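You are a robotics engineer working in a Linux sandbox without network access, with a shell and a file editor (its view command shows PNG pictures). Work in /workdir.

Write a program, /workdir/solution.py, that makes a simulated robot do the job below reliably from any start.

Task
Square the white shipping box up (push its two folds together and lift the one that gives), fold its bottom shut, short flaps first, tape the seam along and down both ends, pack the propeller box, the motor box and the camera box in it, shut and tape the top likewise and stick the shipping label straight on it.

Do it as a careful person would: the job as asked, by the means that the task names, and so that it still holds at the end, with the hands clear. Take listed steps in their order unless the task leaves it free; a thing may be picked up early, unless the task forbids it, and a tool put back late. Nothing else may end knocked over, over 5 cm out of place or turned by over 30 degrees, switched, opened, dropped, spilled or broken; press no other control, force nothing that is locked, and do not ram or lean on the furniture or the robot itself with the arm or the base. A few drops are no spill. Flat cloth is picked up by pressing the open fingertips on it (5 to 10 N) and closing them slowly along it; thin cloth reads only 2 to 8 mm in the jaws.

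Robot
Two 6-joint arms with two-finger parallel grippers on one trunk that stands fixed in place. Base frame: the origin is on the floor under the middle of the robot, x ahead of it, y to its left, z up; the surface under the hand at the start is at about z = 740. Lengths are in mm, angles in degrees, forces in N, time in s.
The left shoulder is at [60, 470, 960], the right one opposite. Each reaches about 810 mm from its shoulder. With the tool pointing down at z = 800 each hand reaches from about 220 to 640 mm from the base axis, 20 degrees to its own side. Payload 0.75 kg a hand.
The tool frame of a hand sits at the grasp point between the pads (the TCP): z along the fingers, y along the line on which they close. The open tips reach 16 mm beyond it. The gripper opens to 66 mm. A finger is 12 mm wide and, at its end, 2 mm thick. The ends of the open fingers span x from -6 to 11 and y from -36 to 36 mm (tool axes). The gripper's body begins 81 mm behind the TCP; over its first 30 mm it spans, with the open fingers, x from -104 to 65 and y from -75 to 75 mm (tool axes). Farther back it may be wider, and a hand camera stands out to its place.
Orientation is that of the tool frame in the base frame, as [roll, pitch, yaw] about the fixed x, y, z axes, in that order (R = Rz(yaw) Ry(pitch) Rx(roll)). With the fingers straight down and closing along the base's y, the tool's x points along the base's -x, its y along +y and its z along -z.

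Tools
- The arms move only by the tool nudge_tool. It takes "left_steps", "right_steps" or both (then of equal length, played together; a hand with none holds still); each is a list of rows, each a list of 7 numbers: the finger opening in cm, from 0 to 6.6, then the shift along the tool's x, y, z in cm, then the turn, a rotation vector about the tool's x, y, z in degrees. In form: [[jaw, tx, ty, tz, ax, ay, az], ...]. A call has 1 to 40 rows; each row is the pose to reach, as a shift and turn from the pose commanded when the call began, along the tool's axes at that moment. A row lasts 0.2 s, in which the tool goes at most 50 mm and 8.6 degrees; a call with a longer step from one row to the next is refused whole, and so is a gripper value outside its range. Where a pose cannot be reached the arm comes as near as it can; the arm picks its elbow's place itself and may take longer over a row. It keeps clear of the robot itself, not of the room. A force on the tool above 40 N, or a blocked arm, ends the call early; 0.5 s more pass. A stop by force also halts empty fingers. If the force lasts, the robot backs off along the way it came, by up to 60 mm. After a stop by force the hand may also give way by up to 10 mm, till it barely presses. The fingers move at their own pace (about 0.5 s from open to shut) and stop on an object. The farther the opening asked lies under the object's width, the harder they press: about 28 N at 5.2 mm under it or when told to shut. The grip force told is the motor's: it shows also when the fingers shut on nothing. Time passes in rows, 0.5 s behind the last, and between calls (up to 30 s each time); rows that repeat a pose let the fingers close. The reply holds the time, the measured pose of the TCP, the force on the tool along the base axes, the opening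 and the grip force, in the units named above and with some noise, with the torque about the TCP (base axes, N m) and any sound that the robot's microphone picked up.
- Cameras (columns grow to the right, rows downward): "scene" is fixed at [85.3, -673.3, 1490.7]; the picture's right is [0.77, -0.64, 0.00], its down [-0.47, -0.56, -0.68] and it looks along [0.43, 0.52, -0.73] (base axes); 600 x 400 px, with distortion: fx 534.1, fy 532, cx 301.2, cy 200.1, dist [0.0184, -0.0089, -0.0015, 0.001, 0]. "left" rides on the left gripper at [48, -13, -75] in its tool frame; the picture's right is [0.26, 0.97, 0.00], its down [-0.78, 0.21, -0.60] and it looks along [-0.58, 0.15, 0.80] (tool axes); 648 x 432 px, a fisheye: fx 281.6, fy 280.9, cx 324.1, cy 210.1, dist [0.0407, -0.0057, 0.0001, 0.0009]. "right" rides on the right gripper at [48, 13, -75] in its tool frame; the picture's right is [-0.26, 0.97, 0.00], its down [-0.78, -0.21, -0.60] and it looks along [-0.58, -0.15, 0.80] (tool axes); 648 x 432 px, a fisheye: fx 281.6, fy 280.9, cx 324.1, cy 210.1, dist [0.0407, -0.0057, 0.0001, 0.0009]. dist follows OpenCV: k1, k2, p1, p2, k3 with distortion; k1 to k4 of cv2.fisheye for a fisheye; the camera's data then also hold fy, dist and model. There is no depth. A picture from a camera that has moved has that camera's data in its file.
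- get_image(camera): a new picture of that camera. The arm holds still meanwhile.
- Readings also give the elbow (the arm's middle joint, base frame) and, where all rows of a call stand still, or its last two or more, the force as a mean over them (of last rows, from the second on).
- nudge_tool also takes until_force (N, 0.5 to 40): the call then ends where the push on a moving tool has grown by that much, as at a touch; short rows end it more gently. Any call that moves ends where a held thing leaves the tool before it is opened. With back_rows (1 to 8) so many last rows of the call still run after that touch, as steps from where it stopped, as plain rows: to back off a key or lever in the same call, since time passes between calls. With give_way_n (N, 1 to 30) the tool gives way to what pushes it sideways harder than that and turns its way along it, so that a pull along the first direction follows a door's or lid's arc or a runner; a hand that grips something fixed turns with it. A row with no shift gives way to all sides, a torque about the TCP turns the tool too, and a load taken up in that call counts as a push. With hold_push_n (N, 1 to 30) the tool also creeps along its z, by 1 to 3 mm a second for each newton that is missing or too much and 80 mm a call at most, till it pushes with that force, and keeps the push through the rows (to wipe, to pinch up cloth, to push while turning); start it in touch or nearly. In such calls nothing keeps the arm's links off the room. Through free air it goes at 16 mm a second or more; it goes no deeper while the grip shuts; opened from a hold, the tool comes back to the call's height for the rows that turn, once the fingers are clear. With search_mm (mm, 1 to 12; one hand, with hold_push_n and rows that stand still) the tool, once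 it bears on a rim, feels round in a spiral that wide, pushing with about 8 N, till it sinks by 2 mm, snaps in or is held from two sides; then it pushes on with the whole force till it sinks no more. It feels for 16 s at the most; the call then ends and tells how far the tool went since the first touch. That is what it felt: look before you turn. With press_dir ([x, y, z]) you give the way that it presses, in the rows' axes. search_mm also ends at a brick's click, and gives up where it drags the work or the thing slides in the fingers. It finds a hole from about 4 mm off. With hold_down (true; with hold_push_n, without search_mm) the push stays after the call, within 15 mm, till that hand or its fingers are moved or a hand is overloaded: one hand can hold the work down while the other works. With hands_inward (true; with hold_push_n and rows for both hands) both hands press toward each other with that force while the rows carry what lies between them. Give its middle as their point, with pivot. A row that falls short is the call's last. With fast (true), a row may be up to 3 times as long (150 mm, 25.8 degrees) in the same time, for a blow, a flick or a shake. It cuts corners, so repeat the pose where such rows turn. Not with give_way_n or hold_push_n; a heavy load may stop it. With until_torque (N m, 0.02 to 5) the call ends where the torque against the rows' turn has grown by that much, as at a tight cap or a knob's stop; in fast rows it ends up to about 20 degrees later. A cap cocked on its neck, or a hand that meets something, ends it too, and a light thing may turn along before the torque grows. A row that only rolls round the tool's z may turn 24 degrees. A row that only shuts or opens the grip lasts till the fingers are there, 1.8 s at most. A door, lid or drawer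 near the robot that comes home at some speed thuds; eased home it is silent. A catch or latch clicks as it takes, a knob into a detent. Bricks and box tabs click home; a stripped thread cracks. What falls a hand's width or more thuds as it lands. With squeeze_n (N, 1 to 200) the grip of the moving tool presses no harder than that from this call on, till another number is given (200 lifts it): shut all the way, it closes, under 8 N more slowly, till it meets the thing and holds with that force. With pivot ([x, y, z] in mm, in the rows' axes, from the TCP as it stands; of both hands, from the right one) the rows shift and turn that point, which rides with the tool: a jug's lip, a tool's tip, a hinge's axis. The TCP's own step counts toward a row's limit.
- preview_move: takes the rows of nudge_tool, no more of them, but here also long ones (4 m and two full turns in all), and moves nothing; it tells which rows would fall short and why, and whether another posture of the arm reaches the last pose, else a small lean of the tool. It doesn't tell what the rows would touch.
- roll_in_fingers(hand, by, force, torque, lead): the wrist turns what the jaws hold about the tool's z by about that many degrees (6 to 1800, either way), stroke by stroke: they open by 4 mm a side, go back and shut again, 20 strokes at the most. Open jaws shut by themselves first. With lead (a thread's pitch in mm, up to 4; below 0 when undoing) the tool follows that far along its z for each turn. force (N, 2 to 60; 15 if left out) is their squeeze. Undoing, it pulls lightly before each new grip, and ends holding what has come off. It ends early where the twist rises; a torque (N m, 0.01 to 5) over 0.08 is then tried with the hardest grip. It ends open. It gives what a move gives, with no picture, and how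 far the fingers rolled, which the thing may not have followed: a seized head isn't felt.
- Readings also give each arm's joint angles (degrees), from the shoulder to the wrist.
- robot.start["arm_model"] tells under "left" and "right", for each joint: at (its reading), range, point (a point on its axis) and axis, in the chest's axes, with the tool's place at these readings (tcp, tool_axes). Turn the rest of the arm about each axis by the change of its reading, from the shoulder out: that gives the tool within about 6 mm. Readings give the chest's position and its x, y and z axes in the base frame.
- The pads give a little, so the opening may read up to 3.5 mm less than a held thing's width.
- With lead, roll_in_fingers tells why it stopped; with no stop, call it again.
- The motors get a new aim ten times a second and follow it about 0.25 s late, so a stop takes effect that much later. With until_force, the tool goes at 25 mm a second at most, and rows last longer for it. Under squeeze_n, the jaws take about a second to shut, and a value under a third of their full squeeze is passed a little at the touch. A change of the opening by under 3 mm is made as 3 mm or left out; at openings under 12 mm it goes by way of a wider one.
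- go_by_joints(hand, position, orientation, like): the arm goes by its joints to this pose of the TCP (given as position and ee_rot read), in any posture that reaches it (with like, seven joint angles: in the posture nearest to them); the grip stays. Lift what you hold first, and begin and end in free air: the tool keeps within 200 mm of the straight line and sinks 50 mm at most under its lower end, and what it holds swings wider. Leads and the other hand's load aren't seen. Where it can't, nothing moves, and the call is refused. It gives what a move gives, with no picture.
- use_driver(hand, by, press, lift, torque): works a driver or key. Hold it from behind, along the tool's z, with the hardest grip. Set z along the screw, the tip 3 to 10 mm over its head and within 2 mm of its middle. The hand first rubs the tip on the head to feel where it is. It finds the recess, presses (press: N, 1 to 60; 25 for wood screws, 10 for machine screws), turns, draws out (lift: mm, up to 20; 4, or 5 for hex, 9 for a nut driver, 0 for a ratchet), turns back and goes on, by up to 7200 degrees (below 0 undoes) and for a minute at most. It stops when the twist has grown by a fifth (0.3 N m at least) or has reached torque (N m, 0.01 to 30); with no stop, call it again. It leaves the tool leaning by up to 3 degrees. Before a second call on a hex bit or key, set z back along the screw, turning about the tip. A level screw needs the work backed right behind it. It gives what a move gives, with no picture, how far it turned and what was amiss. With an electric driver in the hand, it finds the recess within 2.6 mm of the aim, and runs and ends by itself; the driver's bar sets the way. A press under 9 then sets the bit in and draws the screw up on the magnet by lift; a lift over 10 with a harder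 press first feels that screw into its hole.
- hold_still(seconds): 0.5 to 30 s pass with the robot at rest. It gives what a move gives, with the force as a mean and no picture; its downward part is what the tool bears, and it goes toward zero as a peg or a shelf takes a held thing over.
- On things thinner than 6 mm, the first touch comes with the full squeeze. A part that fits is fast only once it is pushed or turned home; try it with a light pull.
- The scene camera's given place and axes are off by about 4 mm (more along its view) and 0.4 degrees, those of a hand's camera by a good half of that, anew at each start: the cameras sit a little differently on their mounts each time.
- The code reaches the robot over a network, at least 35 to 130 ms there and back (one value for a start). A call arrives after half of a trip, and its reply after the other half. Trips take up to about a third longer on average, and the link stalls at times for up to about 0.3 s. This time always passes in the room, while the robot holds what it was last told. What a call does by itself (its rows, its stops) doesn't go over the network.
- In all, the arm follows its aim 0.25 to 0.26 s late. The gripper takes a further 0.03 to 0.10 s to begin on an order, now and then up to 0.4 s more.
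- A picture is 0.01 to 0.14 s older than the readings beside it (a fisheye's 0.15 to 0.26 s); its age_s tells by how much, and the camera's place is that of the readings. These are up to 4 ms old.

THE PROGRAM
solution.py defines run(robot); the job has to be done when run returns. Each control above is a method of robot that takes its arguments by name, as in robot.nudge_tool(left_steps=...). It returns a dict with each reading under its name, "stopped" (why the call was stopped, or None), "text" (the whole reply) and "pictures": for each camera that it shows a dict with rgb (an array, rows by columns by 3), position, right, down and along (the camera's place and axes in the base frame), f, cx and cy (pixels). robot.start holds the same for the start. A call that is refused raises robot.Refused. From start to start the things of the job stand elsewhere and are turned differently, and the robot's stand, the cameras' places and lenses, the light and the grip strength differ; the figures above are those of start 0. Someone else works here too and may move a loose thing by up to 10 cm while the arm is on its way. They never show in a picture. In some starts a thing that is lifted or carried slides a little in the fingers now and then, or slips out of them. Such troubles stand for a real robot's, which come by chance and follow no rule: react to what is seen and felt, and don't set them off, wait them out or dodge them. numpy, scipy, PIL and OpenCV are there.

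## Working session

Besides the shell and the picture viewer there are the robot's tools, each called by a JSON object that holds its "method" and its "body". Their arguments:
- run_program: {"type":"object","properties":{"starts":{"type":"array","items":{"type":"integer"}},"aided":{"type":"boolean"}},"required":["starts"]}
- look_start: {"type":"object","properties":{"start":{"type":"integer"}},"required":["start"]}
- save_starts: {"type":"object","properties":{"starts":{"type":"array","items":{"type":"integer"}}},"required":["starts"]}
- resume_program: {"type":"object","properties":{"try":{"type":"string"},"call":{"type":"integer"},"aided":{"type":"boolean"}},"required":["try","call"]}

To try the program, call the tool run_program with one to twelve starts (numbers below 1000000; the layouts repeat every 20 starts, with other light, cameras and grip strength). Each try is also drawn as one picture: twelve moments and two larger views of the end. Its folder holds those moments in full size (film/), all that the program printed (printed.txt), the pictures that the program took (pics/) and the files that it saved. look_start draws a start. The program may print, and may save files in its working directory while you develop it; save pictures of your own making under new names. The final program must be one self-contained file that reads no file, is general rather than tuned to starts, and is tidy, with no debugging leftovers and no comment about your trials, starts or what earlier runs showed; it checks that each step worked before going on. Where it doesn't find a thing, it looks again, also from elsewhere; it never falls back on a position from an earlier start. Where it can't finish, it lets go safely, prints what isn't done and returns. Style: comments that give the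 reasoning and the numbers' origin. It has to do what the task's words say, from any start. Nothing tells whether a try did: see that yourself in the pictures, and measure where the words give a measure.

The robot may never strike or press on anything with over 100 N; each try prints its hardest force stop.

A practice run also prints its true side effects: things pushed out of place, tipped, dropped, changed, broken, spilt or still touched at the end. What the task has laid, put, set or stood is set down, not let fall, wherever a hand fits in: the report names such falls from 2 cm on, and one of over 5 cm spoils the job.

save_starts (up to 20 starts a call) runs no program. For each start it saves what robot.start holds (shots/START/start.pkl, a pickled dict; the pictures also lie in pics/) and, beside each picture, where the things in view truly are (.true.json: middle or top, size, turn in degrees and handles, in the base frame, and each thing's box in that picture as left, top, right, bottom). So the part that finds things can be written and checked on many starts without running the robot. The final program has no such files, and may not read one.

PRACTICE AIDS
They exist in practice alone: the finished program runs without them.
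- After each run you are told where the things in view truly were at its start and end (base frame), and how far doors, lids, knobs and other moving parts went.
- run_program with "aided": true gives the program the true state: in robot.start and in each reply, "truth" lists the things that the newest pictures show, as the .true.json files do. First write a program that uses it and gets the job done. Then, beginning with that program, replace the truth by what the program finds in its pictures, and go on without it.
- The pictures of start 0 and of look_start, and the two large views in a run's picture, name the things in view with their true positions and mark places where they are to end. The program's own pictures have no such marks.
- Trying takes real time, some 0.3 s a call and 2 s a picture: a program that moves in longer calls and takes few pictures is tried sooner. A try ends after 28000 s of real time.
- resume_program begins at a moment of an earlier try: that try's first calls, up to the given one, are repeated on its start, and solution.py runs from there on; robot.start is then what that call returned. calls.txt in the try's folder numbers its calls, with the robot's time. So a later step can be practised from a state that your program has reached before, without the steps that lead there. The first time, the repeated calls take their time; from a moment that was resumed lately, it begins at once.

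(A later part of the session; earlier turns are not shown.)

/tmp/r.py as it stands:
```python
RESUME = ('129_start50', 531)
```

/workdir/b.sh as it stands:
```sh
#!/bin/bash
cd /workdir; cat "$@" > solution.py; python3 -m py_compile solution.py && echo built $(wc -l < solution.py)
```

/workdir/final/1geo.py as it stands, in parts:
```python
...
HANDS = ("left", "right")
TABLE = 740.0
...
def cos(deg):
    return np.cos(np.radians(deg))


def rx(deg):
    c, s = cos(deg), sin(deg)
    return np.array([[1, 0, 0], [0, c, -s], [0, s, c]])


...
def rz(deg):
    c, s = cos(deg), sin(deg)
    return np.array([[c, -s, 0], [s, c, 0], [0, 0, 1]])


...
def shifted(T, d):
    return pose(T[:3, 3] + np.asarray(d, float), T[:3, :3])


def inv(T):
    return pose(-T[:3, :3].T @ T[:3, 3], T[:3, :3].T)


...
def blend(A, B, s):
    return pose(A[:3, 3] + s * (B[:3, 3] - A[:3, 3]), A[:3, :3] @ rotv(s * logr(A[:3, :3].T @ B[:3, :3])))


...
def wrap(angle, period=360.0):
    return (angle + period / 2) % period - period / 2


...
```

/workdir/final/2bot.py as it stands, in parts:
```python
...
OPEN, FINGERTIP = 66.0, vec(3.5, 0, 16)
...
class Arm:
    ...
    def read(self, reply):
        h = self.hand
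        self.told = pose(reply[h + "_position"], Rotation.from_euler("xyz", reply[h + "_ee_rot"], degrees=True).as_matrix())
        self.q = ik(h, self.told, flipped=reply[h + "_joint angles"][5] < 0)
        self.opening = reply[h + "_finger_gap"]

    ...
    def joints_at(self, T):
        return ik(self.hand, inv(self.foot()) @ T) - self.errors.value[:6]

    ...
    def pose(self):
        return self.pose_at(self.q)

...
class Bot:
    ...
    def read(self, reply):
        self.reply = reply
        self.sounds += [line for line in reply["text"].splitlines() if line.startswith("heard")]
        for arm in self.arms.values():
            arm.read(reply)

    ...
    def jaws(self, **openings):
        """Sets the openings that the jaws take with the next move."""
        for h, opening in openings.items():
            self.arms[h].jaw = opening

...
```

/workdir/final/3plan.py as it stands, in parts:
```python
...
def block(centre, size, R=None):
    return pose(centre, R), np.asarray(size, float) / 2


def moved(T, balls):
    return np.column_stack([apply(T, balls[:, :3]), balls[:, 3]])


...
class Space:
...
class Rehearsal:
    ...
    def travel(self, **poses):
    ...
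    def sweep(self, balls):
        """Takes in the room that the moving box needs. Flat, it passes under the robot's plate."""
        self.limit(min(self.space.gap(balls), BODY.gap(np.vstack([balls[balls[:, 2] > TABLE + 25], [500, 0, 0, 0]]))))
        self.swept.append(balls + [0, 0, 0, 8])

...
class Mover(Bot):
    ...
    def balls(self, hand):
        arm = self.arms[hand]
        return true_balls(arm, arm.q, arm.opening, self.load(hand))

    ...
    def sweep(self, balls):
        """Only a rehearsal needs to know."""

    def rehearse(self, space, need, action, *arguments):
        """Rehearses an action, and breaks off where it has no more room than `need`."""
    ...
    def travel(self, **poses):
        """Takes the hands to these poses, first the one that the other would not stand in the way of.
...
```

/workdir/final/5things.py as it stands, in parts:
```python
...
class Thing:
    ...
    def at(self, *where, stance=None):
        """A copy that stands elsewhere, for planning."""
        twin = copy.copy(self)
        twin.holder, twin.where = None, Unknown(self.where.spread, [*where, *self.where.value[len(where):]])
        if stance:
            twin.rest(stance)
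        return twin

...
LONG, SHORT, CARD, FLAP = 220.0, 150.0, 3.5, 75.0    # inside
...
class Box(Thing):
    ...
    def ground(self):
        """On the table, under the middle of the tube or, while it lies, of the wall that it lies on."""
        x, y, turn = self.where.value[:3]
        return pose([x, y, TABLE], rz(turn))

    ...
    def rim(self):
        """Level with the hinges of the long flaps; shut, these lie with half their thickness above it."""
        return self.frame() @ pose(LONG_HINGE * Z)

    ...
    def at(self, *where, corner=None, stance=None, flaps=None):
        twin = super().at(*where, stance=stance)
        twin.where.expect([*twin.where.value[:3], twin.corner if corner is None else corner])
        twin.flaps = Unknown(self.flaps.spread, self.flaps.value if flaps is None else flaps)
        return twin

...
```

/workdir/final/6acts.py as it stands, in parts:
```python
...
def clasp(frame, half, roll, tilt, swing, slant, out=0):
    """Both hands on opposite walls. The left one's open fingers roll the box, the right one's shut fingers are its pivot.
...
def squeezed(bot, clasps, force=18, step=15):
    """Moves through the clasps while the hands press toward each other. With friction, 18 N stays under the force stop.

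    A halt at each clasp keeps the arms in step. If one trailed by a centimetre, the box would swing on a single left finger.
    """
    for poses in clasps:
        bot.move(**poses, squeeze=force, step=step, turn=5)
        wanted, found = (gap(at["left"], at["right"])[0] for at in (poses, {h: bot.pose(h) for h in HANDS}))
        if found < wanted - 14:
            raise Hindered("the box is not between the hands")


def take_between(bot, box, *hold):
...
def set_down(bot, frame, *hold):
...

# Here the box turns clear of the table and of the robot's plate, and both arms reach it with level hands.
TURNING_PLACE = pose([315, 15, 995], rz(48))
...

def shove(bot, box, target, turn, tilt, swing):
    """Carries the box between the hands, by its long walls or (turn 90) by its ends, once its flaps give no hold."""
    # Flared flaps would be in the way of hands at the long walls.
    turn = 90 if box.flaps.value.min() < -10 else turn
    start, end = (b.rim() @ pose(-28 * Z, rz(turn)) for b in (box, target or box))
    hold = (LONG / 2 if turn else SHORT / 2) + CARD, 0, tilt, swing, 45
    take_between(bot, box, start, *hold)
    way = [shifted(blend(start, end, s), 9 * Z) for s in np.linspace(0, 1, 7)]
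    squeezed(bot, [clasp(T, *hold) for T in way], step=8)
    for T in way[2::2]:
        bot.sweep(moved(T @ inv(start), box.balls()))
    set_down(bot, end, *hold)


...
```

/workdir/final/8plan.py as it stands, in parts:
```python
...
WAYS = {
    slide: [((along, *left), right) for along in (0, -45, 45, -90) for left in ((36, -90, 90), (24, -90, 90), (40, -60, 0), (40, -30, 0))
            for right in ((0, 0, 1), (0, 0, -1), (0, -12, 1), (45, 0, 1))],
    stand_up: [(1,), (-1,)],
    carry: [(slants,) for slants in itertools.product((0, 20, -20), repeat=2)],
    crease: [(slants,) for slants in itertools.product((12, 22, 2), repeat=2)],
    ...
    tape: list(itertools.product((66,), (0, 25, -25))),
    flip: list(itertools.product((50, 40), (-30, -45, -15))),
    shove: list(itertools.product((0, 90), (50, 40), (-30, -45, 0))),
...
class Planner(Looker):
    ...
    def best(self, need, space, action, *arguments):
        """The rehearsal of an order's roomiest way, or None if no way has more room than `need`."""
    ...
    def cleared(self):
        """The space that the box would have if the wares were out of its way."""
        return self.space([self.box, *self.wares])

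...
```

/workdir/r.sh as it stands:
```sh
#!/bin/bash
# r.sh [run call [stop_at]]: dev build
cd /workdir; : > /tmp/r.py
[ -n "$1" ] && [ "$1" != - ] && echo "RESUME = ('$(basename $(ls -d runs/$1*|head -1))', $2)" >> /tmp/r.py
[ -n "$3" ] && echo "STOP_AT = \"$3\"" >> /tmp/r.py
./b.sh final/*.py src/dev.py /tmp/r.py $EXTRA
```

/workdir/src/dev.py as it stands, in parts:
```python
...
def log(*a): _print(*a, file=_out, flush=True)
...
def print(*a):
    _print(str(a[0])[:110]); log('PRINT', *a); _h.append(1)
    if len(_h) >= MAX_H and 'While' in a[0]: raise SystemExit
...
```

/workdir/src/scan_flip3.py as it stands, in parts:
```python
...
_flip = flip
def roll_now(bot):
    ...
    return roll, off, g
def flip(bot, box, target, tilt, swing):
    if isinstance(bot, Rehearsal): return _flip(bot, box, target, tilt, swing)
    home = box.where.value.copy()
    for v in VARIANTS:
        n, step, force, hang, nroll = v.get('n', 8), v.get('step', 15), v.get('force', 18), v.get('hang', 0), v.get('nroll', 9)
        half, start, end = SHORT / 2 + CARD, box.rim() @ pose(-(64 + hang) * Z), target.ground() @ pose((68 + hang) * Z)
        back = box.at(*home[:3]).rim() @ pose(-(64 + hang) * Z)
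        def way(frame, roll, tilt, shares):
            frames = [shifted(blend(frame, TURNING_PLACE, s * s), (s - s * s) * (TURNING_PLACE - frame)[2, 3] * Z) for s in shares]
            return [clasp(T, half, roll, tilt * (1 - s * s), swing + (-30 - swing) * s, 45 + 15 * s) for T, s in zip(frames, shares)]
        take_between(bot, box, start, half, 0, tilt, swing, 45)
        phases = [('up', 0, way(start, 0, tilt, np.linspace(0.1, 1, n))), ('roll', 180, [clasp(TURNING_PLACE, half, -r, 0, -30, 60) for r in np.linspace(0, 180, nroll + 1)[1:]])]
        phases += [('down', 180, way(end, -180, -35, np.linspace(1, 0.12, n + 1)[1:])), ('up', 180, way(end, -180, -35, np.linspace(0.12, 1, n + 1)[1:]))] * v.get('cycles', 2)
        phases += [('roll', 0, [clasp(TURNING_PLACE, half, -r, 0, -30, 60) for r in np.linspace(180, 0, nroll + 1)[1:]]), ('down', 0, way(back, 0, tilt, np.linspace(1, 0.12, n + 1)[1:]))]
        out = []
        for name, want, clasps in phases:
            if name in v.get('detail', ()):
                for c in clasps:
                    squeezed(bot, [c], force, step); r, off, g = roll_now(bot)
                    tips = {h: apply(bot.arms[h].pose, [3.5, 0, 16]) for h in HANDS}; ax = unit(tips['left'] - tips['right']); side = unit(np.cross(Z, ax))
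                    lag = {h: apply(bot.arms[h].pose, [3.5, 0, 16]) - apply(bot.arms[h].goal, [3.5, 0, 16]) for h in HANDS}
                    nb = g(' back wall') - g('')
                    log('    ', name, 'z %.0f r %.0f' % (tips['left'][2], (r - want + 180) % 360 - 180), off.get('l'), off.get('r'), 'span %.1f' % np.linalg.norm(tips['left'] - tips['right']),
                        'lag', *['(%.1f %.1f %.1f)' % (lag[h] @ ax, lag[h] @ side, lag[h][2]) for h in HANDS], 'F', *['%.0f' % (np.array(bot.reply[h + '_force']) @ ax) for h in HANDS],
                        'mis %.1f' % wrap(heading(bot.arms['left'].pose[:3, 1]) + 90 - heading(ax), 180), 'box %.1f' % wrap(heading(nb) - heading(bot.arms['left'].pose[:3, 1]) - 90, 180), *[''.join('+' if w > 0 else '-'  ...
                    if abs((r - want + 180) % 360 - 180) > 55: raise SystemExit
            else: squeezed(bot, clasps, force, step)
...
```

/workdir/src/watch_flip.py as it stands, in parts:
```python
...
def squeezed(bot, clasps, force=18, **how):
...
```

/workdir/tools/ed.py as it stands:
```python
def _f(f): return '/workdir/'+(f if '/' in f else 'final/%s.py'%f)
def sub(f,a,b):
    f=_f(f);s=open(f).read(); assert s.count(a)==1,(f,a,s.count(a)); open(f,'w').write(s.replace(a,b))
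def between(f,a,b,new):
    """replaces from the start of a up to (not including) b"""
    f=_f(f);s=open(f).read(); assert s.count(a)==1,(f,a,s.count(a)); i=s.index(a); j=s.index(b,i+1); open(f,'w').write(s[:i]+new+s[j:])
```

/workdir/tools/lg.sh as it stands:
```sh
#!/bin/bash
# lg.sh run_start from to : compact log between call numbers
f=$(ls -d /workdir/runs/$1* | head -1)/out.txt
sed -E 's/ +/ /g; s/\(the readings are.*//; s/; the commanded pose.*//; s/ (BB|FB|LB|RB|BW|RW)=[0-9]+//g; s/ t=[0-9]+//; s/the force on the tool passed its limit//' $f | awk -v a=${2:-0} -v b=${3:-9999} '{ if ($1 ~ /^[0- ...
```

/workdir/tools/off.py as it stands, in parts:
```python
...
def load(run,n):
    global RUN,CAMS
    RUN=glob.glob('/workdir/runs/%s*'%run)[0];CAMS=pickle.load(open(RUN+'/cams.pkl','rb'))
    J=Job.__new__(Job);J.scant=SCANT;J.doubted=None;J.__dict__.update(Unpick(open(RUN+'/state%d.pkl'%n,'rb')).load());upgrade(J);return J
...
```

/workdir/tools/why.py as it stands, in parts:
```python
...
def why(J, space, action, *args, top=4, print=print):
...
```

{"method": "resume_program", "body": {"try": "129_start50", "call": 531, "aided": true}}

```text
start 50: the program ran to its end; ended at 1041 s after 62 calls; force stops 0; side effects: parcel is still touched; parcel back is still touched; picture: runs/134_start50/film.png
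truly, at the start (base frame, mm): white shipping box middle [383.0, -180.0, 742.0], turned -90.0 degrees; propeller box middle [393.0, 55.0, 755.0], turned -88.0 degrees; white shipping box inside top [338.0, -180.0, 818.0], turned -90.0 degrees; motor box middle [300.0, 5.0, 760.0], turned -86.0 degrees; camera box middle [284.0, 125.0, 757.0], turned -41.0 degrees; shipping label middle [515.0, 85.0, 815.0], turned -90.0 degrees; white shipping box back top flap middle [472.0, -330.0, 751.0], turned to 0.0 degrees (shut 90.0, open 0.0); white shipping box back wall middle [383.0, -330.0, 751.0], turned to 178.0 degrees (shut 90.0, open 0.0); white shipping box front top flap middle [472.0, -180.0, 742.0], turned to 0.0 degrees (shut 90.0, open 0.0); white shipping box left top flap middle [468.0, -145.0, 748.0], turned to 0.0 degrees (shut 90.0, open 0.0); white shipping box left wall middle [383.0, -145.0, 748.0], turned to 2.0 degrees (shut 90.0, open 0.0); white shipping box back bottom flap middle [294.0, -330.0, 751.0], turned to 0.0 degrees (shut 90.0, open 0.0); label feeder middle [541.0, 85.0, 777.0], turned -90.0 degrees; white shipping box front bottom flap middle [294.0, -180.0, 742.0], turned to 0.0 degrees (shut 90.0, open 0.0); white shipping box left bottom flap middle [298.0, -145.0, 748.0], turned to 0.0 degrees (shut 90.0, open 0.0); blue tape gun middle [419.0, -566.0, 769.0], turned 10.0 degrees
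truly, at the end (base frame, mm): white shipping box middle [289.0, -84.0, 923.0], turned 152.0 degrees; propeller box middle [310.0, 283.0, 755.0], turned 0.0 degrees; white shipping box inside top [286.0, 3.0, 903.0], turned 152.0 degrees; motor box middle [432.0, 282.0, 760.0], turned 1.0 degrees; camera box middle [509.0, 242.0, 757.0], turned 45.0 degrees; shipping label middle [515.0, 85.0, 815.0], turned -90.0 degrees; white shipping box back wall middle [353.0, 56.0, 926.0], turned to 92.6 degrees (shut 90.0, open 0.0); white shipping box back top flap middle [426.0, 21.0, 963.0], turned to 0.5 degrees (shut 90.0, open 0.0); white shipping box front bottom flap middle [264.0, -30.0, 901.0], turned to 90.1 degrees (shut 90.0, open 0.0); white shipping box front top flap middle [363.0, -118.0, 960.0], turned to 0.9 degrees (shut 90.0, open 0.0); white shipping box back bottom flap middle [295.0, 41.0, 906.0], turned to 90.0 degrees (shut 90.0, open 0.0); white shipping box right bottom flap middle [256.0, 20.0, 972.0], turned to 89.8 degrees (shut 90.0, open 0.0); white shipping box right wall middle [280.0, 8.0, 1026.0], turned to 87.4 degrees (shut 90.0, open 0.0); white shipping box right top flap middle [350.0, -25.0, 1061.0], turned to 0.0 degrees (shut 90.0, open 0.0); label feeder middle [541.0, 85.0, 777.0], turned -90.0 degrees; green clip-in battery middle [380.0, 447.0, 754.0], turned -90.0 degrees
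truly, parts that move: white shipping box back top flap turns from 90 (shut) to 0 (open) degrees: 0 at the start, 0 to 0.5 on the way, 0.5 at the end; white shipping box back wall turns from 90 (shut) to 0 (open) degrees: 178 at the start, 92.6 to 178 on the way, 92.6 at the end; white shipping box front top flap turns from 90 (shut) to 0 (open) degrees: 0 at the start, 0 to 1 on the way, 0.9 at the end; white shipping box left top flap turns from 90 (shut) to 0 (open) degrees: 0 at the start, 0 to 0 on the way, 0 at the end; white shipping box left wall turns from 90 (shut) to 0 (open) degrees: 2 at the start, 2 to 87.4 on the way, 87.4 at the end; white shipping box back bottom flap turns from 90 (shut) to 0 (open) degrees: 0 at the start, 0 to 90.3 on the way, 90 at the end; white shipping box front bottom flap turns from 90 (shut) to 0 (open) degrees: 0 at the start, 0 to 90.3 on the way, 90.1 at the end; white shipping box left bottom flap turns from 90 (shut) to 0 (open) degrees: 0 at the start, 0 to 91.6 on the way, 91.5 at the end
```

```bash
cd /workdir && W=290 tools/lg.sh 134_start50 | head -26
```

```text
STEP 531 turn the box over cpu=0
 531 flip shippi room 15 (50, -30) [333. -45. 75. 87.3]
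 down z 986 r -6 -3,11 7,7 span 161.9 lag (0.2 -2.6 -0.7) (-1.4 -0.8 -2.8) F 19 -4 mis 0.6 box 2.9 --++-+ --+--+
 down z 978 r -7 -2,11 7,6 span 162.6 lag (0.6 -2.2 -0.3) (-1.4 -0.4 -2.6) F 18 -5 mis 0.7 box 2.8 --++-+ --+--+
 down z 969 r -7 -2,10 8,5 span 162.7 lag (1.1 -2.4 -0.9) (-0.8 -1.4 -2.8) F 18 -5 mis 0.7 box 2.6 --++-+ --+--+
 down z 962 r -7 -2,11 8,6 span 162.9 lag (0.9 -2.6 -0.0) (-1.0 -1.0 -2.1) F 17 -3 mis 0.6 box 2.7 --++-+ --+--+
 down z 954 r -7 -2,11 8,6 span 163.1 lag (-0.2 -2.1 -0.0) (-2.0 0.1 -1.0) F 16 -2 mis 0.6 box 2.9 --++-+ --+--+
 down z 945 r -7 -2,11 8,6 span 163.5 lag (0.2 -2.4 -1.1) (-1.8 -1.2 -1.0) F 17 -2 mis 0.6 box 2.7 --++-+ --+--+
 down z 938 r 2 -0,10 8,6 span 163.5 lag (0.3 -2.2 0.2) (-1.4 -2.1 -0.9) F 15 -3 mis 0.4 box 2.9 --++-- --+--+
 down z 929 r 63 -2,11 3,8 span 163.8 lag (1.0 -2.8 -0.2) (-0.9 -2.3 -0.0) F 17 -5 mis 0.5 box 1.4 --++-+ --+--+
END 593 cpu=22
```

```bash
cd /workdir && sed -n 1,150p final/3plan.py; grep -n "^def ik" -A32 final/1geo.py
```

```text
# ---------------------------------------------------------------------------------------------------------------
# Keeping clear. Things are blocks, the arms and what they hold are balls (x, y, z, radius).


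def block(centre, size, R=None):
    return pose(centre, R), np.asarray(size, float) / 2


def moved(T, balls):
    return np.column_stack([apply(T, balls[:, :3]), balls[:, 3]])


def fill(blocks):
    """Balls that fill the blocks."""
    balls = []
    for T, half in blocks:
        r = half.min()
        spots = [np.linspace(r - h, h - r, int(np.ceil((h - r) / max(r, 19))) + 1) for h in half]
        balls += [[*apply(T, p), 1.15 * r] for p in itertools.product(*spots)]
    return np.array(balls)


class Space:
    def __init__(self, blocks):
        back = np.array([inv(T)[:3] for T, _ in blocks])
        self.axes, self.origins = back[:, :, :3].reshape(-1, 3), back[:, :, 3].reshape(-1, 1)
        self.halves = np.array([half for _, half in blocks]).reshape(-1, 1)

    def gap(self, balls):
        """Least distance of the balls from the blocks; below zero where they overlap."""
        out = (np.abs(self.axes @ balls[:, :3].T + self.origins) - self.halves).reshape(-1, 3, len(balls))
        distance = np.sqrt((np.maximum(out, 0) ** 2).sum(axis=1)) + np.minimum(out.max(axis=1), 0)
        return (distance - balls[:, 3]).min()


# The robot's plate, which overhangs the table, and the mast on it; and the feet of the arms.
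BODY = Space([block([-115, 0, 783], [600, 1400, 100]), block([-260, 0, 1300], [150, 200, 1000])])
FEET = Space([block(SHOULDER[h] - 50 * Z, [150, 150, 200]) for h in HANDS])
# In tool axes: the jaws' rail, their motor, the camera, the counterweight on the other side, the wrist; one finger.
HAND_BALLS = np.array([(0, y, -89, 24) for y in range(-56, 57, 28)] + [
    (-13, 0, -122, 35), (55, 13, -82, 18), (55, -13, -82, 18), (-50, 0, -120, 25), (-97, -22, -118, 30),
    (-97, 22, -118, 30), (-5, 0, -165, 38), (0, 0, -205, 38)], float)
FINGER_BALLS = np.array([(3, 2, 11, 5), (2, 5, -2, 9), (1, 9, -22, 16), (0, 13, -48, 25)], float)
LINK_RADIUS, LINK_BALLS, REACH = 36.0, 11, 603.0


def arm_balls(hand, q, opening, load=None):
    """Balls on upper arm and forearm, then on the hand's body, then on the fingers and on the load (in tool axes)."""
    T, points, _ = chain(hand, q)
    along = np.linspace(0, 1, 7)[:, None]
    links = np.vstack([points[1] + along[2:] * (points[2] - points[1]), points[2] + along[1:] * (points[3] - points[2])])
    finger = FINGER_BALLS + [0, opening / 2, 0, 0]
    local = np.vstack([HAND_BALLS, finger, finger * [1, -1, 1, 1]] + ([] if load is None else [load]))
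    return np.vstack([np.column_stack([links, np.full(LINK_BALLS, LINK_RADIUS)]), moved(T, local)])


def true_balls(arm, q, opening, load=None):
    return moved(arm.foot(), arm_balls(arm.hand, q + arm.errors.value[:6], opening, load))


def apart(ours, theirs):
    return (np.linalg.norm(ours[:, None, :3] - theirs[:, :3], axis=2) - ours[:, 3:] - theirs[:, 3]).min()


def body_gap(arm, q, opening, balls):
    """The robot keeps clear of its body by its readings, so that has to hold both as read and in truth."""
    true = min(BODY.gap(balls), FEET.gap(balls[LINK_BALLS:]))
    return min(true, BODY.gap(arm_balls(arm.hand, q, opening))) if true < 50 else true


class Cramped(Exception):
    """A rehearsed action has too little room."""


class Rehearsal:
    """Takes the same orders as the real bot but moves nothing: it finds the least room (mm) that an action would have."""

    def __init__(self, arms, space, need):
        self.arms, self.space, self.need, self.room = arms, space, need, np.inf
        self.jaw, self.load = {h: OPEN for h in HANDS}, {h: None for h in HANDS}
        self.at, self.q, self.balls, self.swept = {}, {}, {}, []

    def limit(self, room):
        self.room = min(self.room, room)
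        if self.room <= self.need:
            raise Cramped

    def travel(self, **poses):
        for h, T in poses.items():
            arm = self.arms[h]
            q = arm.joints_at(T)
            stretch = REACH - np.linalg.norm(T[:3, 3] - HAND * T[:3, 2] - SHOULDER[h])
            # A degree of a joint's range counts as 3 mm; the elbow's lower end is taken care of by the stretch.
            # A nearly straight wrist is to be avoided, but it still works.
            self.limit(min(stretch, 3 * (Q_MAX - q).min(), 3 * np.delete(q - Q_MIN, [2, 4]).min(), np.interp(q[4], [0, 8, 108], [-7, 0, 300])))
            balls = true_balls(arm, q, self.jaw[h], self.load[h])
            body = balls[:LINK_BALLS + len(HAND_BALLS)]
            # The balls stand out beyond the parts by some 5 mm, and fingers and load may well touch the table.
            self.limit(5 + min(self.space.gap(balls), body_gap(arm, q, self.jaw[h], balls), (body[:, 2] - body[:, 3]).min() - TABLE + 10))
            self.at[h], self.q[h], self.balls[h] = T, q, balls
            self.swept.append(balls)
        if len(self.balls) == 2:
            self.limit(10 + apart(*self.balls.values()))

    def arrive(self, thing, **poses):
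        self.travel(**poses)

    def check(self, thing, *hands):
        pass

    def pose(self, hand):
        return self.at[hand]

    def move(self, step=None, turn=None, push=None, squeeze=None, wait=None, **poses):
        paths = as_lists(poses)
        if self.at.keys() >= paths.keys():
            paths = subdivide(self.at, paths, 50, 25)
        count = len(next(iter(paths.values())))
        for k in range(count):
            now, before = {h: path[k] for h, path in paths.items()}, dict(self.q)
            if k == count - 1 or any(h not in self.at or max(np.array(gap(self.at[h], T)) / [25, 15]) > 1 for h, T in now.items()):
                self.travel(**now)
                # A wrist that whirls round passes its singularity or the end of its range.
                self.limit(min(90 - np.abs(self.q[h] - before.get(h, self.q[h])).max() for h in now))

    def jaws(self, **openings):
        self.jaw.update(openings)

    grip = jaws

    def hold(self, hand, thing, grasp):
        grasp = inv(thing.in_hand) if thing.holder else grasp
        self.load[hand] = moved(inv(grasp), thing.own_balls)
        return grasp

    bear = hold

    def release(self, hand):
        self.load[hand] = None

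    def sweep(self, balls):
        """Takes in the room that the moving box needs. Flat, it passes under the robot's plate."""
        self.limit(min(self.space.gap(balls), BODY.gap(np.vstack([balls[balls[:, 2] > TABLE + 25], [500, 0, 0, 0]]))))
        self.swept.append(balls + [0, 0, 0, 8])

    def settle(self, *hands, tolerance=None):
        pass

183:def ik(hand, T, flipped=False):
184-    """Elbow-up joint angles for a tool pose. The wrist bends one way only, so no path crosses its singularity."""
185-    w = T[:3, 3] - T[:3, 2] * HAND - SHOULDER[hand]
186-    q1 = np.degrees(np.arctan2(w[1], w[0]))
187-    d, a = np.linalg.norm(w), np.linalg.norm(UPPER)
188-    bend = np.arccos(np.clip((d * d - a * a - FORE ** 2) / (2 * a * FORE), -1, 1))
189-    lean = np.arctan2(np.hypot(w[0], w[1]), w[2]) - np.arctan2(FORE * np.sin(bend), a + FORE * np.cos(bend))
190-    off = np.arctan2(UPPER[0], UPPER[2])
191-    q2, q3 = np.degrees(lean - off), np.degrees(bend + off)
192-    W = (rz(q1) @ ry(q2 + q3)).T @ T[:3, :3]
193-    sign = -1 if flipped else 1
194-    q4 = np.degrees(np.arctan2(sign * W[1, 2], sign * W[0, 2]))
195-    q5 = sign * np.degrees(np.arccos(np.clip(W[2, 2], -1, 1)))
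196-    V = (rz(q4) @ ry(q5)).T @ W
197-    return vec(q1, q2, q3, q4, q5, np.degrees(np.arctan2(V[1, 0], V[0, 0])))
```

```bash
cd /workdir && cat tools/off.py; cat > /tmp/a.py <<'E'
exec(open('/workdir/tools/off.py').read())
job = load('129_start50', 531)
box = job.box; target = box.at(333,-45,75, stance='on bottom', flaps=0)
half = SHORT/2+CARD; end = target.ground() @ pose(68*Z); swing=-30
for s in np.linspace(1,0.12,21):
    T = shifted(blend(end, TURNING_PLACE, s * s), (s - s * s) * (TURNING_PLACE - end)[2, 3] * Z)
    c = clasp(T, half, -180, -35*(1-s*s), swing, 45+15*s)
    print('%.0f'%T[2,3], *[job.arms[h].joints_at(c[h]).round() for h in HANDS])
E
python3 /tmp/a.py
```

```text
"""offline view of a run: J=load(run,state); shot(n); draw(shots,things)"""
import sys,pickle,glob,json,os
from PIL import Image,ImageDraw
for f in sorted(glob.glob('/workdir/final/[1-9]*.py')): exec(compile(open(f).read(),f,'exec'))
np.set_printoptions(suppress=True,linewidth=200,precision=1)
class Unpick(pickle.Unpickler):
    def persistent_load(s,k): return None if k=='robot' else globals()[k]
def load(run,n):
    global RUN,CAMS
    RUN=glob.glob('/workdir/runs/%s*'%run)[0];CAMS=pickle.load(open(RUN+'/cams.pkl','rb'))
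    J=Job.__new__(Job);J.scant=SCANT;J.doubted=None;J.__dict__.update(Unpick(open(RUN+'/state%d.pkl'%n,'rb')).load());upgrade(J);return J
def shot(n):
    cam,T,*B=CAMS[n];P=sorted((p for p in glob.glob(RUN+'/pics/*.png') if '/000_' not in p),key=lambda p:int(p.split('/')[-1].split('_')[0]));f=P[sorted(CAMS).index(n)-len(CAMS)][:-4];assert f.endswith(cam),(f,cam);pic=json.load(open(f+'.json'));pic['rgb']=np.array(Image.open(f+'.png').convert('RGB'))
    pic.setdefault('model','pinhole')
    s=Shot(pic,lambda:T,[],B[0] if B else np.array([[0,0,-9000,1.]]));s.n=n;return s
PAL=np.array([(0,110,0),(255,255,255),(255,255,0),(255,0,0),(0,0,255),(255,140,0),(90,90,90),(0,0,0),(140,80,20)],np.uint8)
def draw(shots,things,others=(),kinds=True,cols=None,reach=3,out='/workdir/v/m.png',crop=None):
    rows=[]
    for s in shots:
        im=s.rgb.copy();pts=[]
        for t,(solid,P,N,off) in edge_matches(s,things,others,reach).items():
            for p,o in zip(s.pixels(P),off):
                if np.isfinite(p).all(): cv2.circle(im,(int(round(p[0])),int(round(p[1]))),1,(0,255,255) if abs(o)<1.5 else (255,0,255),-1);pts.append(p)
        ims=[im]+([PAL[s.kind]] if kinds else [])
        if crop and pts:
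            c=np.clip(np.mean(pts,axis=0),crop/2,np.array(im.shape[1::-1])-crop/2).astype(int);ims=[i[c[1]-crop//2:c[1]+crop//2,c[0]-crop//2:c[0]+crop//2] for i in ims]
        else: ims=[np.pad(i,((0,432-i.shape[0]),(0,648-i.shape[1]),(0,0))) for i in ims]
        ims[0]=cv2.putText(np.ascontiguousarray(ims[0]),str(s.n),(3,14),0,0.5,(255,255,0));rows.append(np.hstack(ims))
    cols=cols or 1;rows+=[rows[0]*0]*(-len(rows)%cols)
    Image.fromarray(np.vstack([np.hstack(rows[k:k+cols]) for k in range(0,len(rows),cols)])).save(out)
exec(open('/workdir/tools/why.py').read())
def upgrade(job):
    for t in [job.gun, job.gun_home]:
        if t.stance is None: t.rest('plate')
    for w in job.wares:
        if w.stance is None: w.__dict__.update({k: v for k, v in Ware(w.name, tuple(int(x) for x in w.size), w.shapes[0][1], w.slot).__dict__.items() if k in ('colour', 'stances', 'stance')})
995 [-29.  43.  74. -78. 104. 120.] [ 87.   9. 109. -70.  58. 104.]
987 [-29.  41.  77. -76. 100. 121.] [ 85.   7. 112. -71.  54. 105.]
979 [-30.  40.  80. -75.  97. 122.] [ 84.   6. 116. -73.  50. 105.]
970 [-30.  38.  82. -74.  93. 123.] [ 82.   5. 119. -75.  47. 106.]
962 [-30.  37.  84. -73.  89. 123.] [ 81.   4. 121. -77.  43. 107.]
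954 [-31.  36.  86. -72.  86. 124.] [ 79.   3. 124. -80.  40. 108.]
946 [-32.  35.  88. -71.  82. 124.] [ 77.   3. 126. -82.  37. 109.]
937 [-32.  34.  90. -71.  79. 124.] [ 75.   3. 128. -85.  34. 110.]
929 [-33.  33.  91. -70.  76. 124.] [ 74.   3. 129. -89.  31. 112.]
921 [-34.  33.  93. -70.  73. 123.] [ 72.   3. 131. -92.  28. 114.]
913 [-34.  32.  94. -70.  70. 123.] [ 70.   3. 132. -96.  26. 117.]
904 [-35.  32.  95. -69.  68. 123.] [  69.    3.  133. -101.   24.  120.]
896 [-36.  32.  96. -69.  65. 123.] [  67.    4.  134. -106.   22.  123.]
888 [-36.  32.  96. -69.  63. 123.] [  66.    5.  135. -111.   21.  127.]
880 [-37.  33.  97. -69.  61. 123.] [  65.    6.  135. -116.   20.  131.]
872 [-38.  33.  98. -69.  59. 123.] [  64.    7.  136. -121.   19.  135.]
863 [-38.  33.  98. -70.  57. 123.] [  63.    8.  136. -126.   18.  139.]
855 [-39.  34.  98. -70.  56. 123.] [  62.    9.  136. -131.   18.  143.]
847 [-39.  35.  99. -70.  55. 124.] [  61.   10.  136. -136.   18.  147.]
839 [-39.  35.  99. -71.  53. 124.] [  60.   12.  136. -139.   18.  150.]
830 [-39.  36.  99. -71.  53. 125.] [  60.   13.  136. -143.   18.  152.]
```

```bash
cd /workdir && python3 - <<'E'
s=open('src/scan_flip3.py').read()
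s=s[:s.index("def flip(bot")]+'''def flip(bot, box, target, tilt, swing):
    if isinstance(bot, Rehearsal): return _flip(bot, box, target, tilt, swing)
    half, start = SHORT / 2 + CARD, box.rim() @ pose(-64 * Z)
    def way(frame, roll, tilt, shares):
        frames = [shifted(blend(frame, TURNING_PLACE, s * s), (s - s * s) * (TURNING_PLACE - frame)[2, 3] * Z) for s in shares]
        return [clasp(T, half, roll, tilt * (1 - s * s), swing + (-30 - swing) * s, 45 + 15 * s) for T, s in zip(frames, shares)]
    take_between(bot, box, start, half, 0, tilt, swing, 45)
    squeezed(bot, way(start, 0, tilt, np.linspace(0.1, 1, 8)))
    for base, tilts in ((0, (0, 10, 20, 30, 45, 20, 0)), (-180, (0, -8, -14, -18, -22, -28, -35, -45, 0))):
        if base: squeezed(bot, [clasp(TURNING_PLACE, half, -roll, 0, -30, 60) for roll in range(20, 181, 20)])
        for t in tilts:
            out = []
            for r in (0, 10, 0):
                squeezed(bot, [clasp(TURNING_PLACE, half, base + (r if base else -r), t, -30, 60)])
                a, off, g = roll_now(bot); out.append('%.0f (%s|%s)' % (wrap(a - base), off.get('l'), off.get('r')))
            log('  tilt', t, *out)
    raise SystemExit
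WAYS[flip] = WAYS[_flip]
'''
open('src/scan_flip4.py','w').write(s)
E
EXTRA="src/scan_flip4.py" ./r.sh 129_start50 531
```

```text
built 2593
```

{"method": "resume_program", "body": {"try": "129_start50", "call": 531, "aided": true}}

```text
start 50: the program ran to its end; ended at 1089 s after 128 calls; force stops 0; side effects: parcel is still touched; parcel back is still touched; picture: runs/135_start50/film.png
truly, at the start (base frame, mm): white shipping box middle [383.0, -180.0, 742.0], turned -90.0 degrees; propeller box middle [393.0, 55.0, 755.0], turned -88.0 degrees; white shipping box inside top [338.0, -180.0, 818.0], turned -90.0 degrees; motor box middle [300.0, 5.0, 760.0], turned -86.0 degrees; camera box middle [284.0, 125.0, 757.0], turned -41.0 degrees; shipping label middle [515.0, 85.0, 815.0], turned -90.0 degrees; white shipping box back top flap middle [472.0, -330.0, 751.0], turned to 0.0 degrees (shut 90.0, open 0.0); white shipping box back wall middle [383.0, -330.0, 751.0], turned to 178.0 degrees (shut 90.0, open 0.0); white shipping box front top flap middle [472.0, -180.0, 742.0], turned to 0.0 degrees (shut 90.0, open 0.0); white shipping box left top flap middle [468.0, -145.0, 748.0], turned to 0.0 degrees (shut 90.0, open 0.0); white shipping box left wall middle [383.0, -145.0, 748.0], turned to 2.0 degrees (shut 90.0, open 0.0); white shipping box back bottom flap middle [294.0, -330.0, 751.0], turned to 0.0 degrees (shut 90.0, open 0.0); label feeder middle [541.0, 85.0, 777.0], turned -90.0 degrees; white shipping box front bottom flap middle [294.0, -180.0, 742.0], turned to 0.0 degrees (shut 90.0, open 0.0); white shipping box left bottom flap middle [298.0, -145.0, 748.0], turned to 0.0 degrees (shut 90.0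, open 0.0); blue tape gun middle [419.0, -566.0, 769.0], turned 10.0 degrees
truly, at the end (base frame, mm): white shipping box middle [257.0, -32.0, 988.0], turned 131.0 degrees; propeller box middle [310.0, 283.0, 755.0], turned 0.0 degrees; white shipping box inside top [274.0, 55.0, 984.0], turned 131.0 degrees; motor box middle [432.0, 282.0, 760.0], turned 1.0 degrees; camera box middle [509.0, 242.0, 757.0], turned 45.0 degrees; shipping label middle [515.0, 85.0, 815.0], turned -90.0 degrees; white shipping box back wall middle [358.0, 83.0, 993.0], turned to 92.6 degrees (shut 90.0, open 0.0); white shipping box back top flap middle [424.0, 25.0, 999.0], turned to 0.4 degrees (shut 90.0, open 0.0); white shipping box front bottom flap middle [244.0, 30.0, 984.0], turned to 90.0 degrees (shut 90.0, open 0.0); white shipping box front top flap middle [323.0, -90.0, 994.0], turned to 0.8 degrees (shut 90.0, open 0.0); white shipping box back bottom flap middle [295.0, 88.0, 990.0], turned to 89.7 degrees (shut 90.0, open 0.0); white shipping box right bottom flap middle [270.0, 62.0, 1061.0], turned to 89.7 degrees (shut 90.0, open 0.0); white shipping box right wall middle [303.0, 31.0, 1102.0], turned to 87.4 degrees (shut 90.0, open 0.0); white shipping box right top flap middle [366.0, -25.0, 1108.0], turned to 0.0 degrees (shut 90.0, open 0.0); label feeder middle [541.0, 85.0, 777.0], turned -90.0 degrees; green clip-in battery middle [380.0, 447.0, 754.0], turned -90.0 degrees
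truly, parts that move: white shipping box back top flap turns from 90 (shut) to 0 (open) degrees: 0 at the start, 0 to 0.5 on the way, 0.4 at the end; white shipping box back wall turns from 90 (shut) to 0 (open) degrees: 178 at the start, 92.6 to 178 on the way, 92.6 at the end; white shipping box front top flap turns from 90 (shut) to 0 (open) degrees: 0 at the start, 0 to 1 on the way, 0.8 at the end; white shipping box left top flap turns from 90 (shut) to 0 (open) degrees: 0 at the start, 0 to 0 on the way, -0 at the end; white shipping box left wall turns from 90 (shut) to 0 (open) degrees: 2 at the start, 2 to 87.4 on the way, 87.4 at the end; white shipping box back bottom flap turns from 90 (shut) to 0 (open) degrees: 0 at the start, 0 to 90.3 on the way, 89.7 at the end; white shipping box front bottom flap turns from 90 (shut) to 0 (open) degrees: 0 at the start, 0 to 90.3 on the way, 90 at the end; white shipping box left bottom flap turns from 90 (shut) to 0 (open) degrees: 0 at the start, 0 to 91.6 on the way, 89.8 at the end
```

```bash
cd /workdir && W=290 tools/lg.sh 135_start50 | head -26
```

```text
STEP 531 turn the box over cpu=0
 531 flip shippi room 15 (50, -30) [333. -45. 75. 87.3]
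 tilt 0 -7 (-2,13|5,17) -17 (-2,13|4,16) -7 (-2,14|5,17)
 tilt 10 -7 (-1,14|5,17) -17 (-2,14|4,17) -7 (-2,14|5,17)
 tilt 20 -7 (2,13|5,16) -7 (2,14|6,17) -7 (1,13|5,17)
 tilt 30 -8 (2,13|5,17) -7 (-0,13|5,17) -8 (1,13|5,17)
 tilt 45 -9 (1,12|5,17) -9 (-2,12|5,17) -9 (-0,12|5,17)
 tilt 20 -8 (0,13|5,17) -10 (0,14|5,17) -9 (1,13|5,17)
 tilt 0 -9 (2,14|5,16) -19 (0,14|4,16) -9 (1,14|5,17)
 tilt 0 -9 (-1,11|9,6) 1 (-0,12|8,7) -10 (-0,12|9,7)
 tilt -8 -9 (-0,12|9,7) 1 (-0,12|8,7) -9 (-0,11|10,7)
 tilt -14 -9 (-0,12|9,7) 1 (-1,12|8,7) -9 (-0,12|9,7)
 tilt -18 3 (0,10|8,8) 96 (1,15|4,14) 90 (-0,16|4,14)
 tilt -22 89 (1,17|4,13) 89 (0,16|5,13) 89 (-0,15|4,14)
 tilt -28 89 (1,17|4,14) 89 (1,16|5,13) 87 (1,16|4,14)
 tilt -35 87 (2,17|4,14) 87 (1,16|4,13) 87 (1,14|4,13)
 tilt -45 87 (2,15|4,13) 87 (2,15|4,13) 85 (2,15|4,13)
 tilt 0 86 (0,15|5,13) 96 (0,16|4,14) 86 (-0,15|4,13)
END 659 cpu=24
```

```bash
cd /workdir; grep -n "Q_MAX\|Q_MIN" final/1geo.py; cat > /tmp/a.py <<'E'
exec(open('/workdir/tools/off.py').read())
job = load('129_start50', 531)
half = SHORT/2+CARD
sp = Space([block([0,0,-500],[1,1,1])])
def room(T, roll, tilt, hand='left', swing=-30, slant=45):
    def act(bot):
        bot.jaws(left=OPEN, right=0)
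        for out in (0, 25): bot.travel(**{hand: clasp(T, half, roll, tilt, swing, slant, out)[hand]})
    return job.rehearse(sp, -200, act).room
xs = range(300, 441, 20)
for name, z, roll, tilt in (('up', 852, 0, 12), ('up', 852, 0, 50), ('down', 808, -180, -12), ('down', 808, -180, -35)):
    print(name, tilt)
    for y in (-100, -70, -40, -10):
        print('y', y, ' | '.join(' '.join('%3.0f' % min(99, room(pose([x, y, z], rz(yaw)), roll, tilt)) for x in xs) for yaw in (36, 48, 60, 72)))
print('right')
for z in (852, 808):
    for y in (-100, -70, -40, -10):
        print('y', y, ' | '.join(' '.join('%3.0f' % min(99, max(room(pose([x, y, z], rz(yaw)), 0, 0, 'right', sw) for sw in (-30, -45, -15))) for x in xs) for yaw in (36, 48, 60, 72)))
E
python3 /tmp/a.py; grep -h " flip " runs/1[0-2]*/out.txt | awk '{$1="";print}' | sort | uniq | head -30; grep -h -B3 "turn the box over" runs/1[0-2]*/out.txt | grep "look on flaps" | awk '{print $5,$6,$7,$8,$9}' | sort | uniq | head -30
```

```text
158:Q_MIN, Q_MAX = vec(-120, -95, 22, -168, 8, -168), vec(120, 68, 168, 168, 121, 168)
up 12
y -100 -51 -51 -60 -76 -92 -109 -126 -143 |   6  -8 -33 -52 -51 -51 -63 -80 |  27  27  27  17   5 -10 -40 -51 |  27  27  27  27  27  27  23  12
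y -70 -52 -51 -51 -59 -76 -93 -111 -128 |  18   7  -9 -35 -51 -51 -50 -66 |  27  27  27  27  17   4 -13 -52 |  27  27  27  27  27  27  27  22
y -40 -28 -52 -51 -51 -61 -79 -96 -114 |  27  18   5 -11 -49 -51 -51 -53 |  27  27  27  27  26  14   0 -20 |  27  27  27  27  27  27  27  27
y -10  -6 -30 -52 -51 -51 -65 -83 -101 |  27  27  16   2 -17 -51 -51 -51 |  27  27  27  27  27  22  10  -6 |  27  27  27  27  27  27  27  27
up 50
y -100 -18 -26 -41 -56 -71 -87 -103 -119 |  39  25  11 -17 -20 -36 -52 -68 |  76  68  57  43  28  12 -17 -19 |  99  92  85  77  68  57  42  27
y -70   9 -17 -21 -37 -53 -69 -85 -101 |  60  45  30  14 -17 -18 -34 -51 |  88  80  72  62  47  31  15 -17 |  99  99  96  88  80  71  61  45
y -40  28  13 -17 -19 -35 -52 -68 -85 |  73  63  48  32  15 -17 -18 -35 |  99  91  83  74  64  49  32  16 |  99  99  99  98  90  82  72  62
y -10  47  31  15 -17 -19 -35 -52 -70 |  83  74  64  48  31  14 -17 -21 |  99  99  92  84  74  64  48  31 |  99  99  99  99  99  91  82  72
down -12
y -100 -61 -61 -64 -80 -96 -113 -130 -147 | -10 -25 -62 -62 -61 -60 -67 -84 |  27  20  11   1 -11 -28 -62 -61 |  35  35  35  32  25  17   8  -3
y -70 -62 -61 -61 -64 -80 -97 -114 -132 |   3  -9 -25 -62 -62 -61 -60 -70 |  35  28  20  12   1 -12 -31 -62 |  35  35  35  35  32  25  17   7
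y -40 -51 -62 -61 -61 -65 -83 -100 -118 |  13   3 -10 -28 -62 -62 -61 -60 |  35  35  28  20  10  -1 -16 -39 |  35  35  35  35  35  32  24  15
y -10 -23 -59 -62 -61 -60 -69 -87 -105 |  21  11   0 -14 -35 -62 -61 -61 |  35  35  34  26  17   7  -6 -23 |  35  35  35  35  35  35  30  21
down -35
y -100 -40 -40 -47 -62 -78 -95 -111 -127 |  23  10  -8 -40 -40 -40 -54 -71 |  55  47  39  29  17   2 -25 -40 |  78  72  65  58  51  42  32  20
y -70 -24 -40 -40 -45 -61 -78 -94 -111 |  36  25  12  -6 -40 -40 -40 -55 |  65  58  50  41  30  18   3 -25 |  79  79  74  67  60  52  43  33
y -40   5 -19 -40 -40 -45 -62 -79 -96 |  46  37  26  12  -7 -40 -40 -41 |  73  66  59  50  41  30  17   0 |  79  79  79  75  68  60  52  42
y -10  20   5 -19 -40 -40 -46 -64 -82 |  55  46  36  24  10 -12 -40 -40 |  79  74  66  58  49  39  28  13 |  79  79  79  79  75  67  59  50
right
y -100  30  38  38  39  39  44  54  68 |  38  39  39  39  42  51  56  64 |  39  39  39  39  32  43  57  58 |  27  20  18  26  24  22  23  26
y -70  30  38  38  39  39  44  56  68 |  38  39  39  39  41  51  62  64 |  39  39  39  43  36  43  63  72 |  29  22  17  32  37  36  34  32
y -40  30  38  38  39  39  44  56  68 |  38  39  39  39  41  51  66  64 |  39  39  39  43  41  43  63  82 |  31  24  17  32  49  51  50  49
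y -10  30  38  38  38  39  44  56  68 |  38  39  39  39  43  51  66  70 |  38  39  39  43  46  43  63  82 |  33  26  20  31  49  66  66  66
y -100  -9  -6  -6  -6  -5  12  32  51 |  -6  -6  -6  -3  15  35  45  53 |  -6  -6  -3  11  31  40  34  28 |  -6   3  -3   6  20  35  35  34
y -70  -9  -6  -6  -6  -5  12  31  51 |  -6  -6  -6  -3  15  35  45  56 |  -6  -6   6  11  30  39  38  40 |  -6   3  14   8  15  27  26  25
y -40  -9  -6  -6  -6  -5  12  31  51 |  -6  -6  -6  -3  15  34  45  60 |  -6  -6   6  25  30  39  52  56 |  -6   3  22  28  22  21  21  22
y -10  -9  -6  -6  -6  -5  11  31  51 |  -6  -6  -6  -3  14  34  45  65 |  -6  -6   6  24  30  41  52  63 |  -6   3  22  24  36  36  37  37
 flip shippi room 12 (50, -30) [333.7 -44.1 73.8 87.2]
 flip shippi room 14 (50, -30) [333. -18. 75. 87.9]
 flip shippi room 14 (50, -30) [360. -45. 75. 87.6]
 flip shippi room 15 (50, -30) [333. -45. 75. 87.3]
 flip shippi room 16 (50, -30) [333. -45. 75. 87.6]
 flip shippi room 16 (50, -45) [360. -45. 75. 87.5]
 flip shippi room 18 (50, -30) [360. -45. 57. 87.7]
 flip shippi room 18 (50, -30) [360. -45. 57. 87.9]
 flip shippi room 18 (50, -30) [360. -72. 57. 87.5]
 flip shippi room 30 (50, -30) [387. -45. 57. 87.4]
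 flip shippi room 7 (50, -30) [329.9 -99. 69.8 87.9]
[347.9 -53.4 45.3 87.6] fl
[348.1 -86.2 53.7 87.9] fl
[351. -44.1 55.3 87.3] fl
[353.6 -49.1 49. 87.5] fl
[354.7 -44. 47.8 87.9] fl
[355. -48.4 47.6 87.2] fl
[355.3 -47.6 47.4 87.6] fl
[357.4 -44.1 55.8 87.7] fl
[358.6 -43.2 75.5 87.5] fl
[358.8 -43.7 46.8 87.9] fl
[375. -61.4 55. 87.3] fl
[378. -70.8 54.4 87.2] fl
[379.4 -67. 54.4 87.4] fl
[388.9 -45.7 54.5 87.4] fl
```

```bash
cd /workdir && cp -r final final_bak16 && cat > /tmp/e.py <<'E'
exec(open('/workdir/tools/ed.py').read())
s = open('/workdir/final/6acts.py').read()
a, b = s.index("# Here the box turns clear of the table"), s.index("def shove(")
s = s[:a] + '''def flip(bot, box, height, swing):
    """Turns the box over in its place. The hands hold the long walls at its centre of weight, 68 mm from the bottom.

    Open fingers turn it only while their pads touch the wall: tilted by more than 15 degrees, they slide on it.
    """
    def held(z, roll=0):
        frame = box.ground() @ pose(z * Z)
        bot.sweep(moved(frame @ pose(R=rx(-roll)) @ inv(box.ground() @ pose(start * Z)), box.balls()))
        return frame, SHORT / 2 + CARD, -roll, 12 * cos(roll), swing, 45

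    start = box.rim()[2, 3] - TABLE - 64
    way = [(z, 0) for z in np.linspace(start, height, 5)[1:]] + [(height, roll) for roll in range(20, 181, 20)]
    take_between(bot, box, *held(start))
    squeezed(bot, [clasp(*held(*at)) for at in way + [(z, 180) for z in np.linspace(height, 78, 6)[1:]]])
    set_down(bot, *held(68, 180))


''' + s[b:]
open('/workdir/final/6acts.py', 'w').write(s)
sub('6acts', "A halt at each clasp keeps the arms in step. If one trailed by a centimetre, the box would swing on a single left finger.", "A halt at each clasp keeps the arms in step, and shows whether the box is still between them.")
sub('8plan', "flip: list(itertools.product((50, 40), (-30, -45, -15))),", "flip: list(itertools.product((190, 220), (-30, -45, -15))),")
E
python3 /tmp/e.py; cat > /tmp/a.py <<'E'
exec(open('/workdir/tools/off.py').read())
job = load('129_start50', 531)
sp = job.cleared()
xs = range(340, 441, 20)
for y in (-130, -100, -70, -40, -10):
    print('y %4d' % y, ' | '.join(' '.join('%3.0f' % min(99, getattr(job.best(-99, sp, flip, job.box.at(x, y, yaw)), 'room', -99)) for x in xs) for yaw in (54, 60, 66, 72, 80, 90)))
b = job.box.at(380, -60, 70)
for way in WAYS[flip]:
    print(way); why(job, sp, flip, b, *way, top=3)
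E
python3 /tmp/a.py
```

```text
y -130 -55 -63 -62 -62 -66 -82 | -34 -54 -58 -63 -62 -62 | -21 -31 -51 -58 -58 -63 |  -3 -21 -26 -46 -58 -58 |  10  -3 -12 -21 -32 -48 |  24  22   4  -6 -12 -21
y -100 -55 -58 -63 -62 -62 -66 | -33 -53 -58 -58 -63 -62 | -21 -31 -41 -58 -58 -58 |  -5 -21 -26 -39 -53 -53 |  10  -4 -12 -19 -28 -42 |  18  22   4 -10 -15 -15
y  -70 -42 -58 -58 -63 -62 -61 | -25 -41 -47 -48 -48 -63 | -11 -20 -34 -34 -42 -48 |  -5 -12 -18 -23 -27 -44 |  10  -3 -13 -15 -15 -19 |  15  14   4 -10 -15 -15
y  -40 -32 -32 -34 -48 -63 -62 | -16 -17 -18 -38 -39 -39 | -11 -15 -15 -22 -29 -29 |  -5 -12 -15 -15 -21 -21 |  11  -1 -13 -15 -15 -15 |   5   1 -12 -17 -17 -18
y  -10 -15 -15 -21 -21 -44 -63 | -14 -15 -15 -15 -15 -23 | -10 -15 -15 -15 -15 -25 |   5 -11 -15 -17 -22 -24 |  -3 -11 -24 -28 -29 -34 |  -2  -3 -18 -36 -40 -40
(190, -30)
flip room -16
   -16 left things [413.  30. 871.] 20 [480. 150. 801.]
   2 right q5 [ 345. -142.  899.] [ 54.   5. 130. -87.   9.  94.]
   21 right q6 [ 337. -166.  822.] [  52.   16.  137. -153.   19.  161.]
(190, -45)
flip room -16
   -16 left things [413.  30. 871.] 20 [480. 150. 801.]
   16 right q6 [ 333. -165.  819.] [  63.   24.  139. -132.   45.  163.]
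   27 left table [413.  30. 852.]
(190, -15)
flip room -16
   -16 left things [413.  30. 871.] 20 [480. 150. 801.]
   -3 right q6 [ 347. -144.  819.] [  46.   19.  132.  160.   17. -169.]
   -2 right q5 [ 347. -144.  899.] [  46.    5.  130.   91.    5. -100.]
(220, -30)
flip room -16
   -16 left things [413.  30. 879.] 20 [480. 150. 809.]
   2 right q5 [ 345. -142.  893.] [ 54.   6. 130. -94.   9. 102.]
   21 right q6 [ 337. -166.  822.] [  52.   16.  137. -153.   19.  161.]
(220, -45)
flip room -16
   -16 left things [413.  30. 879.] 20 [480. 150. 809.]
   16 right q6 [ 333. -165.  819.] [  63.   24.  139. -132.   45.  163.]
   27 left table [413.  30. 852.]
(220, -15)
flip room -16
   -16 left things [413.  30. 879.] 20 [480. 150. 809.]
   -3 right q6 [ 347. -144.  819.] [  46.   19.  132.  160.   17. -169.]
   -2 right q5 [ 347. -144.  893.] [  46.    6.  131.  103.    5. -112.]
```

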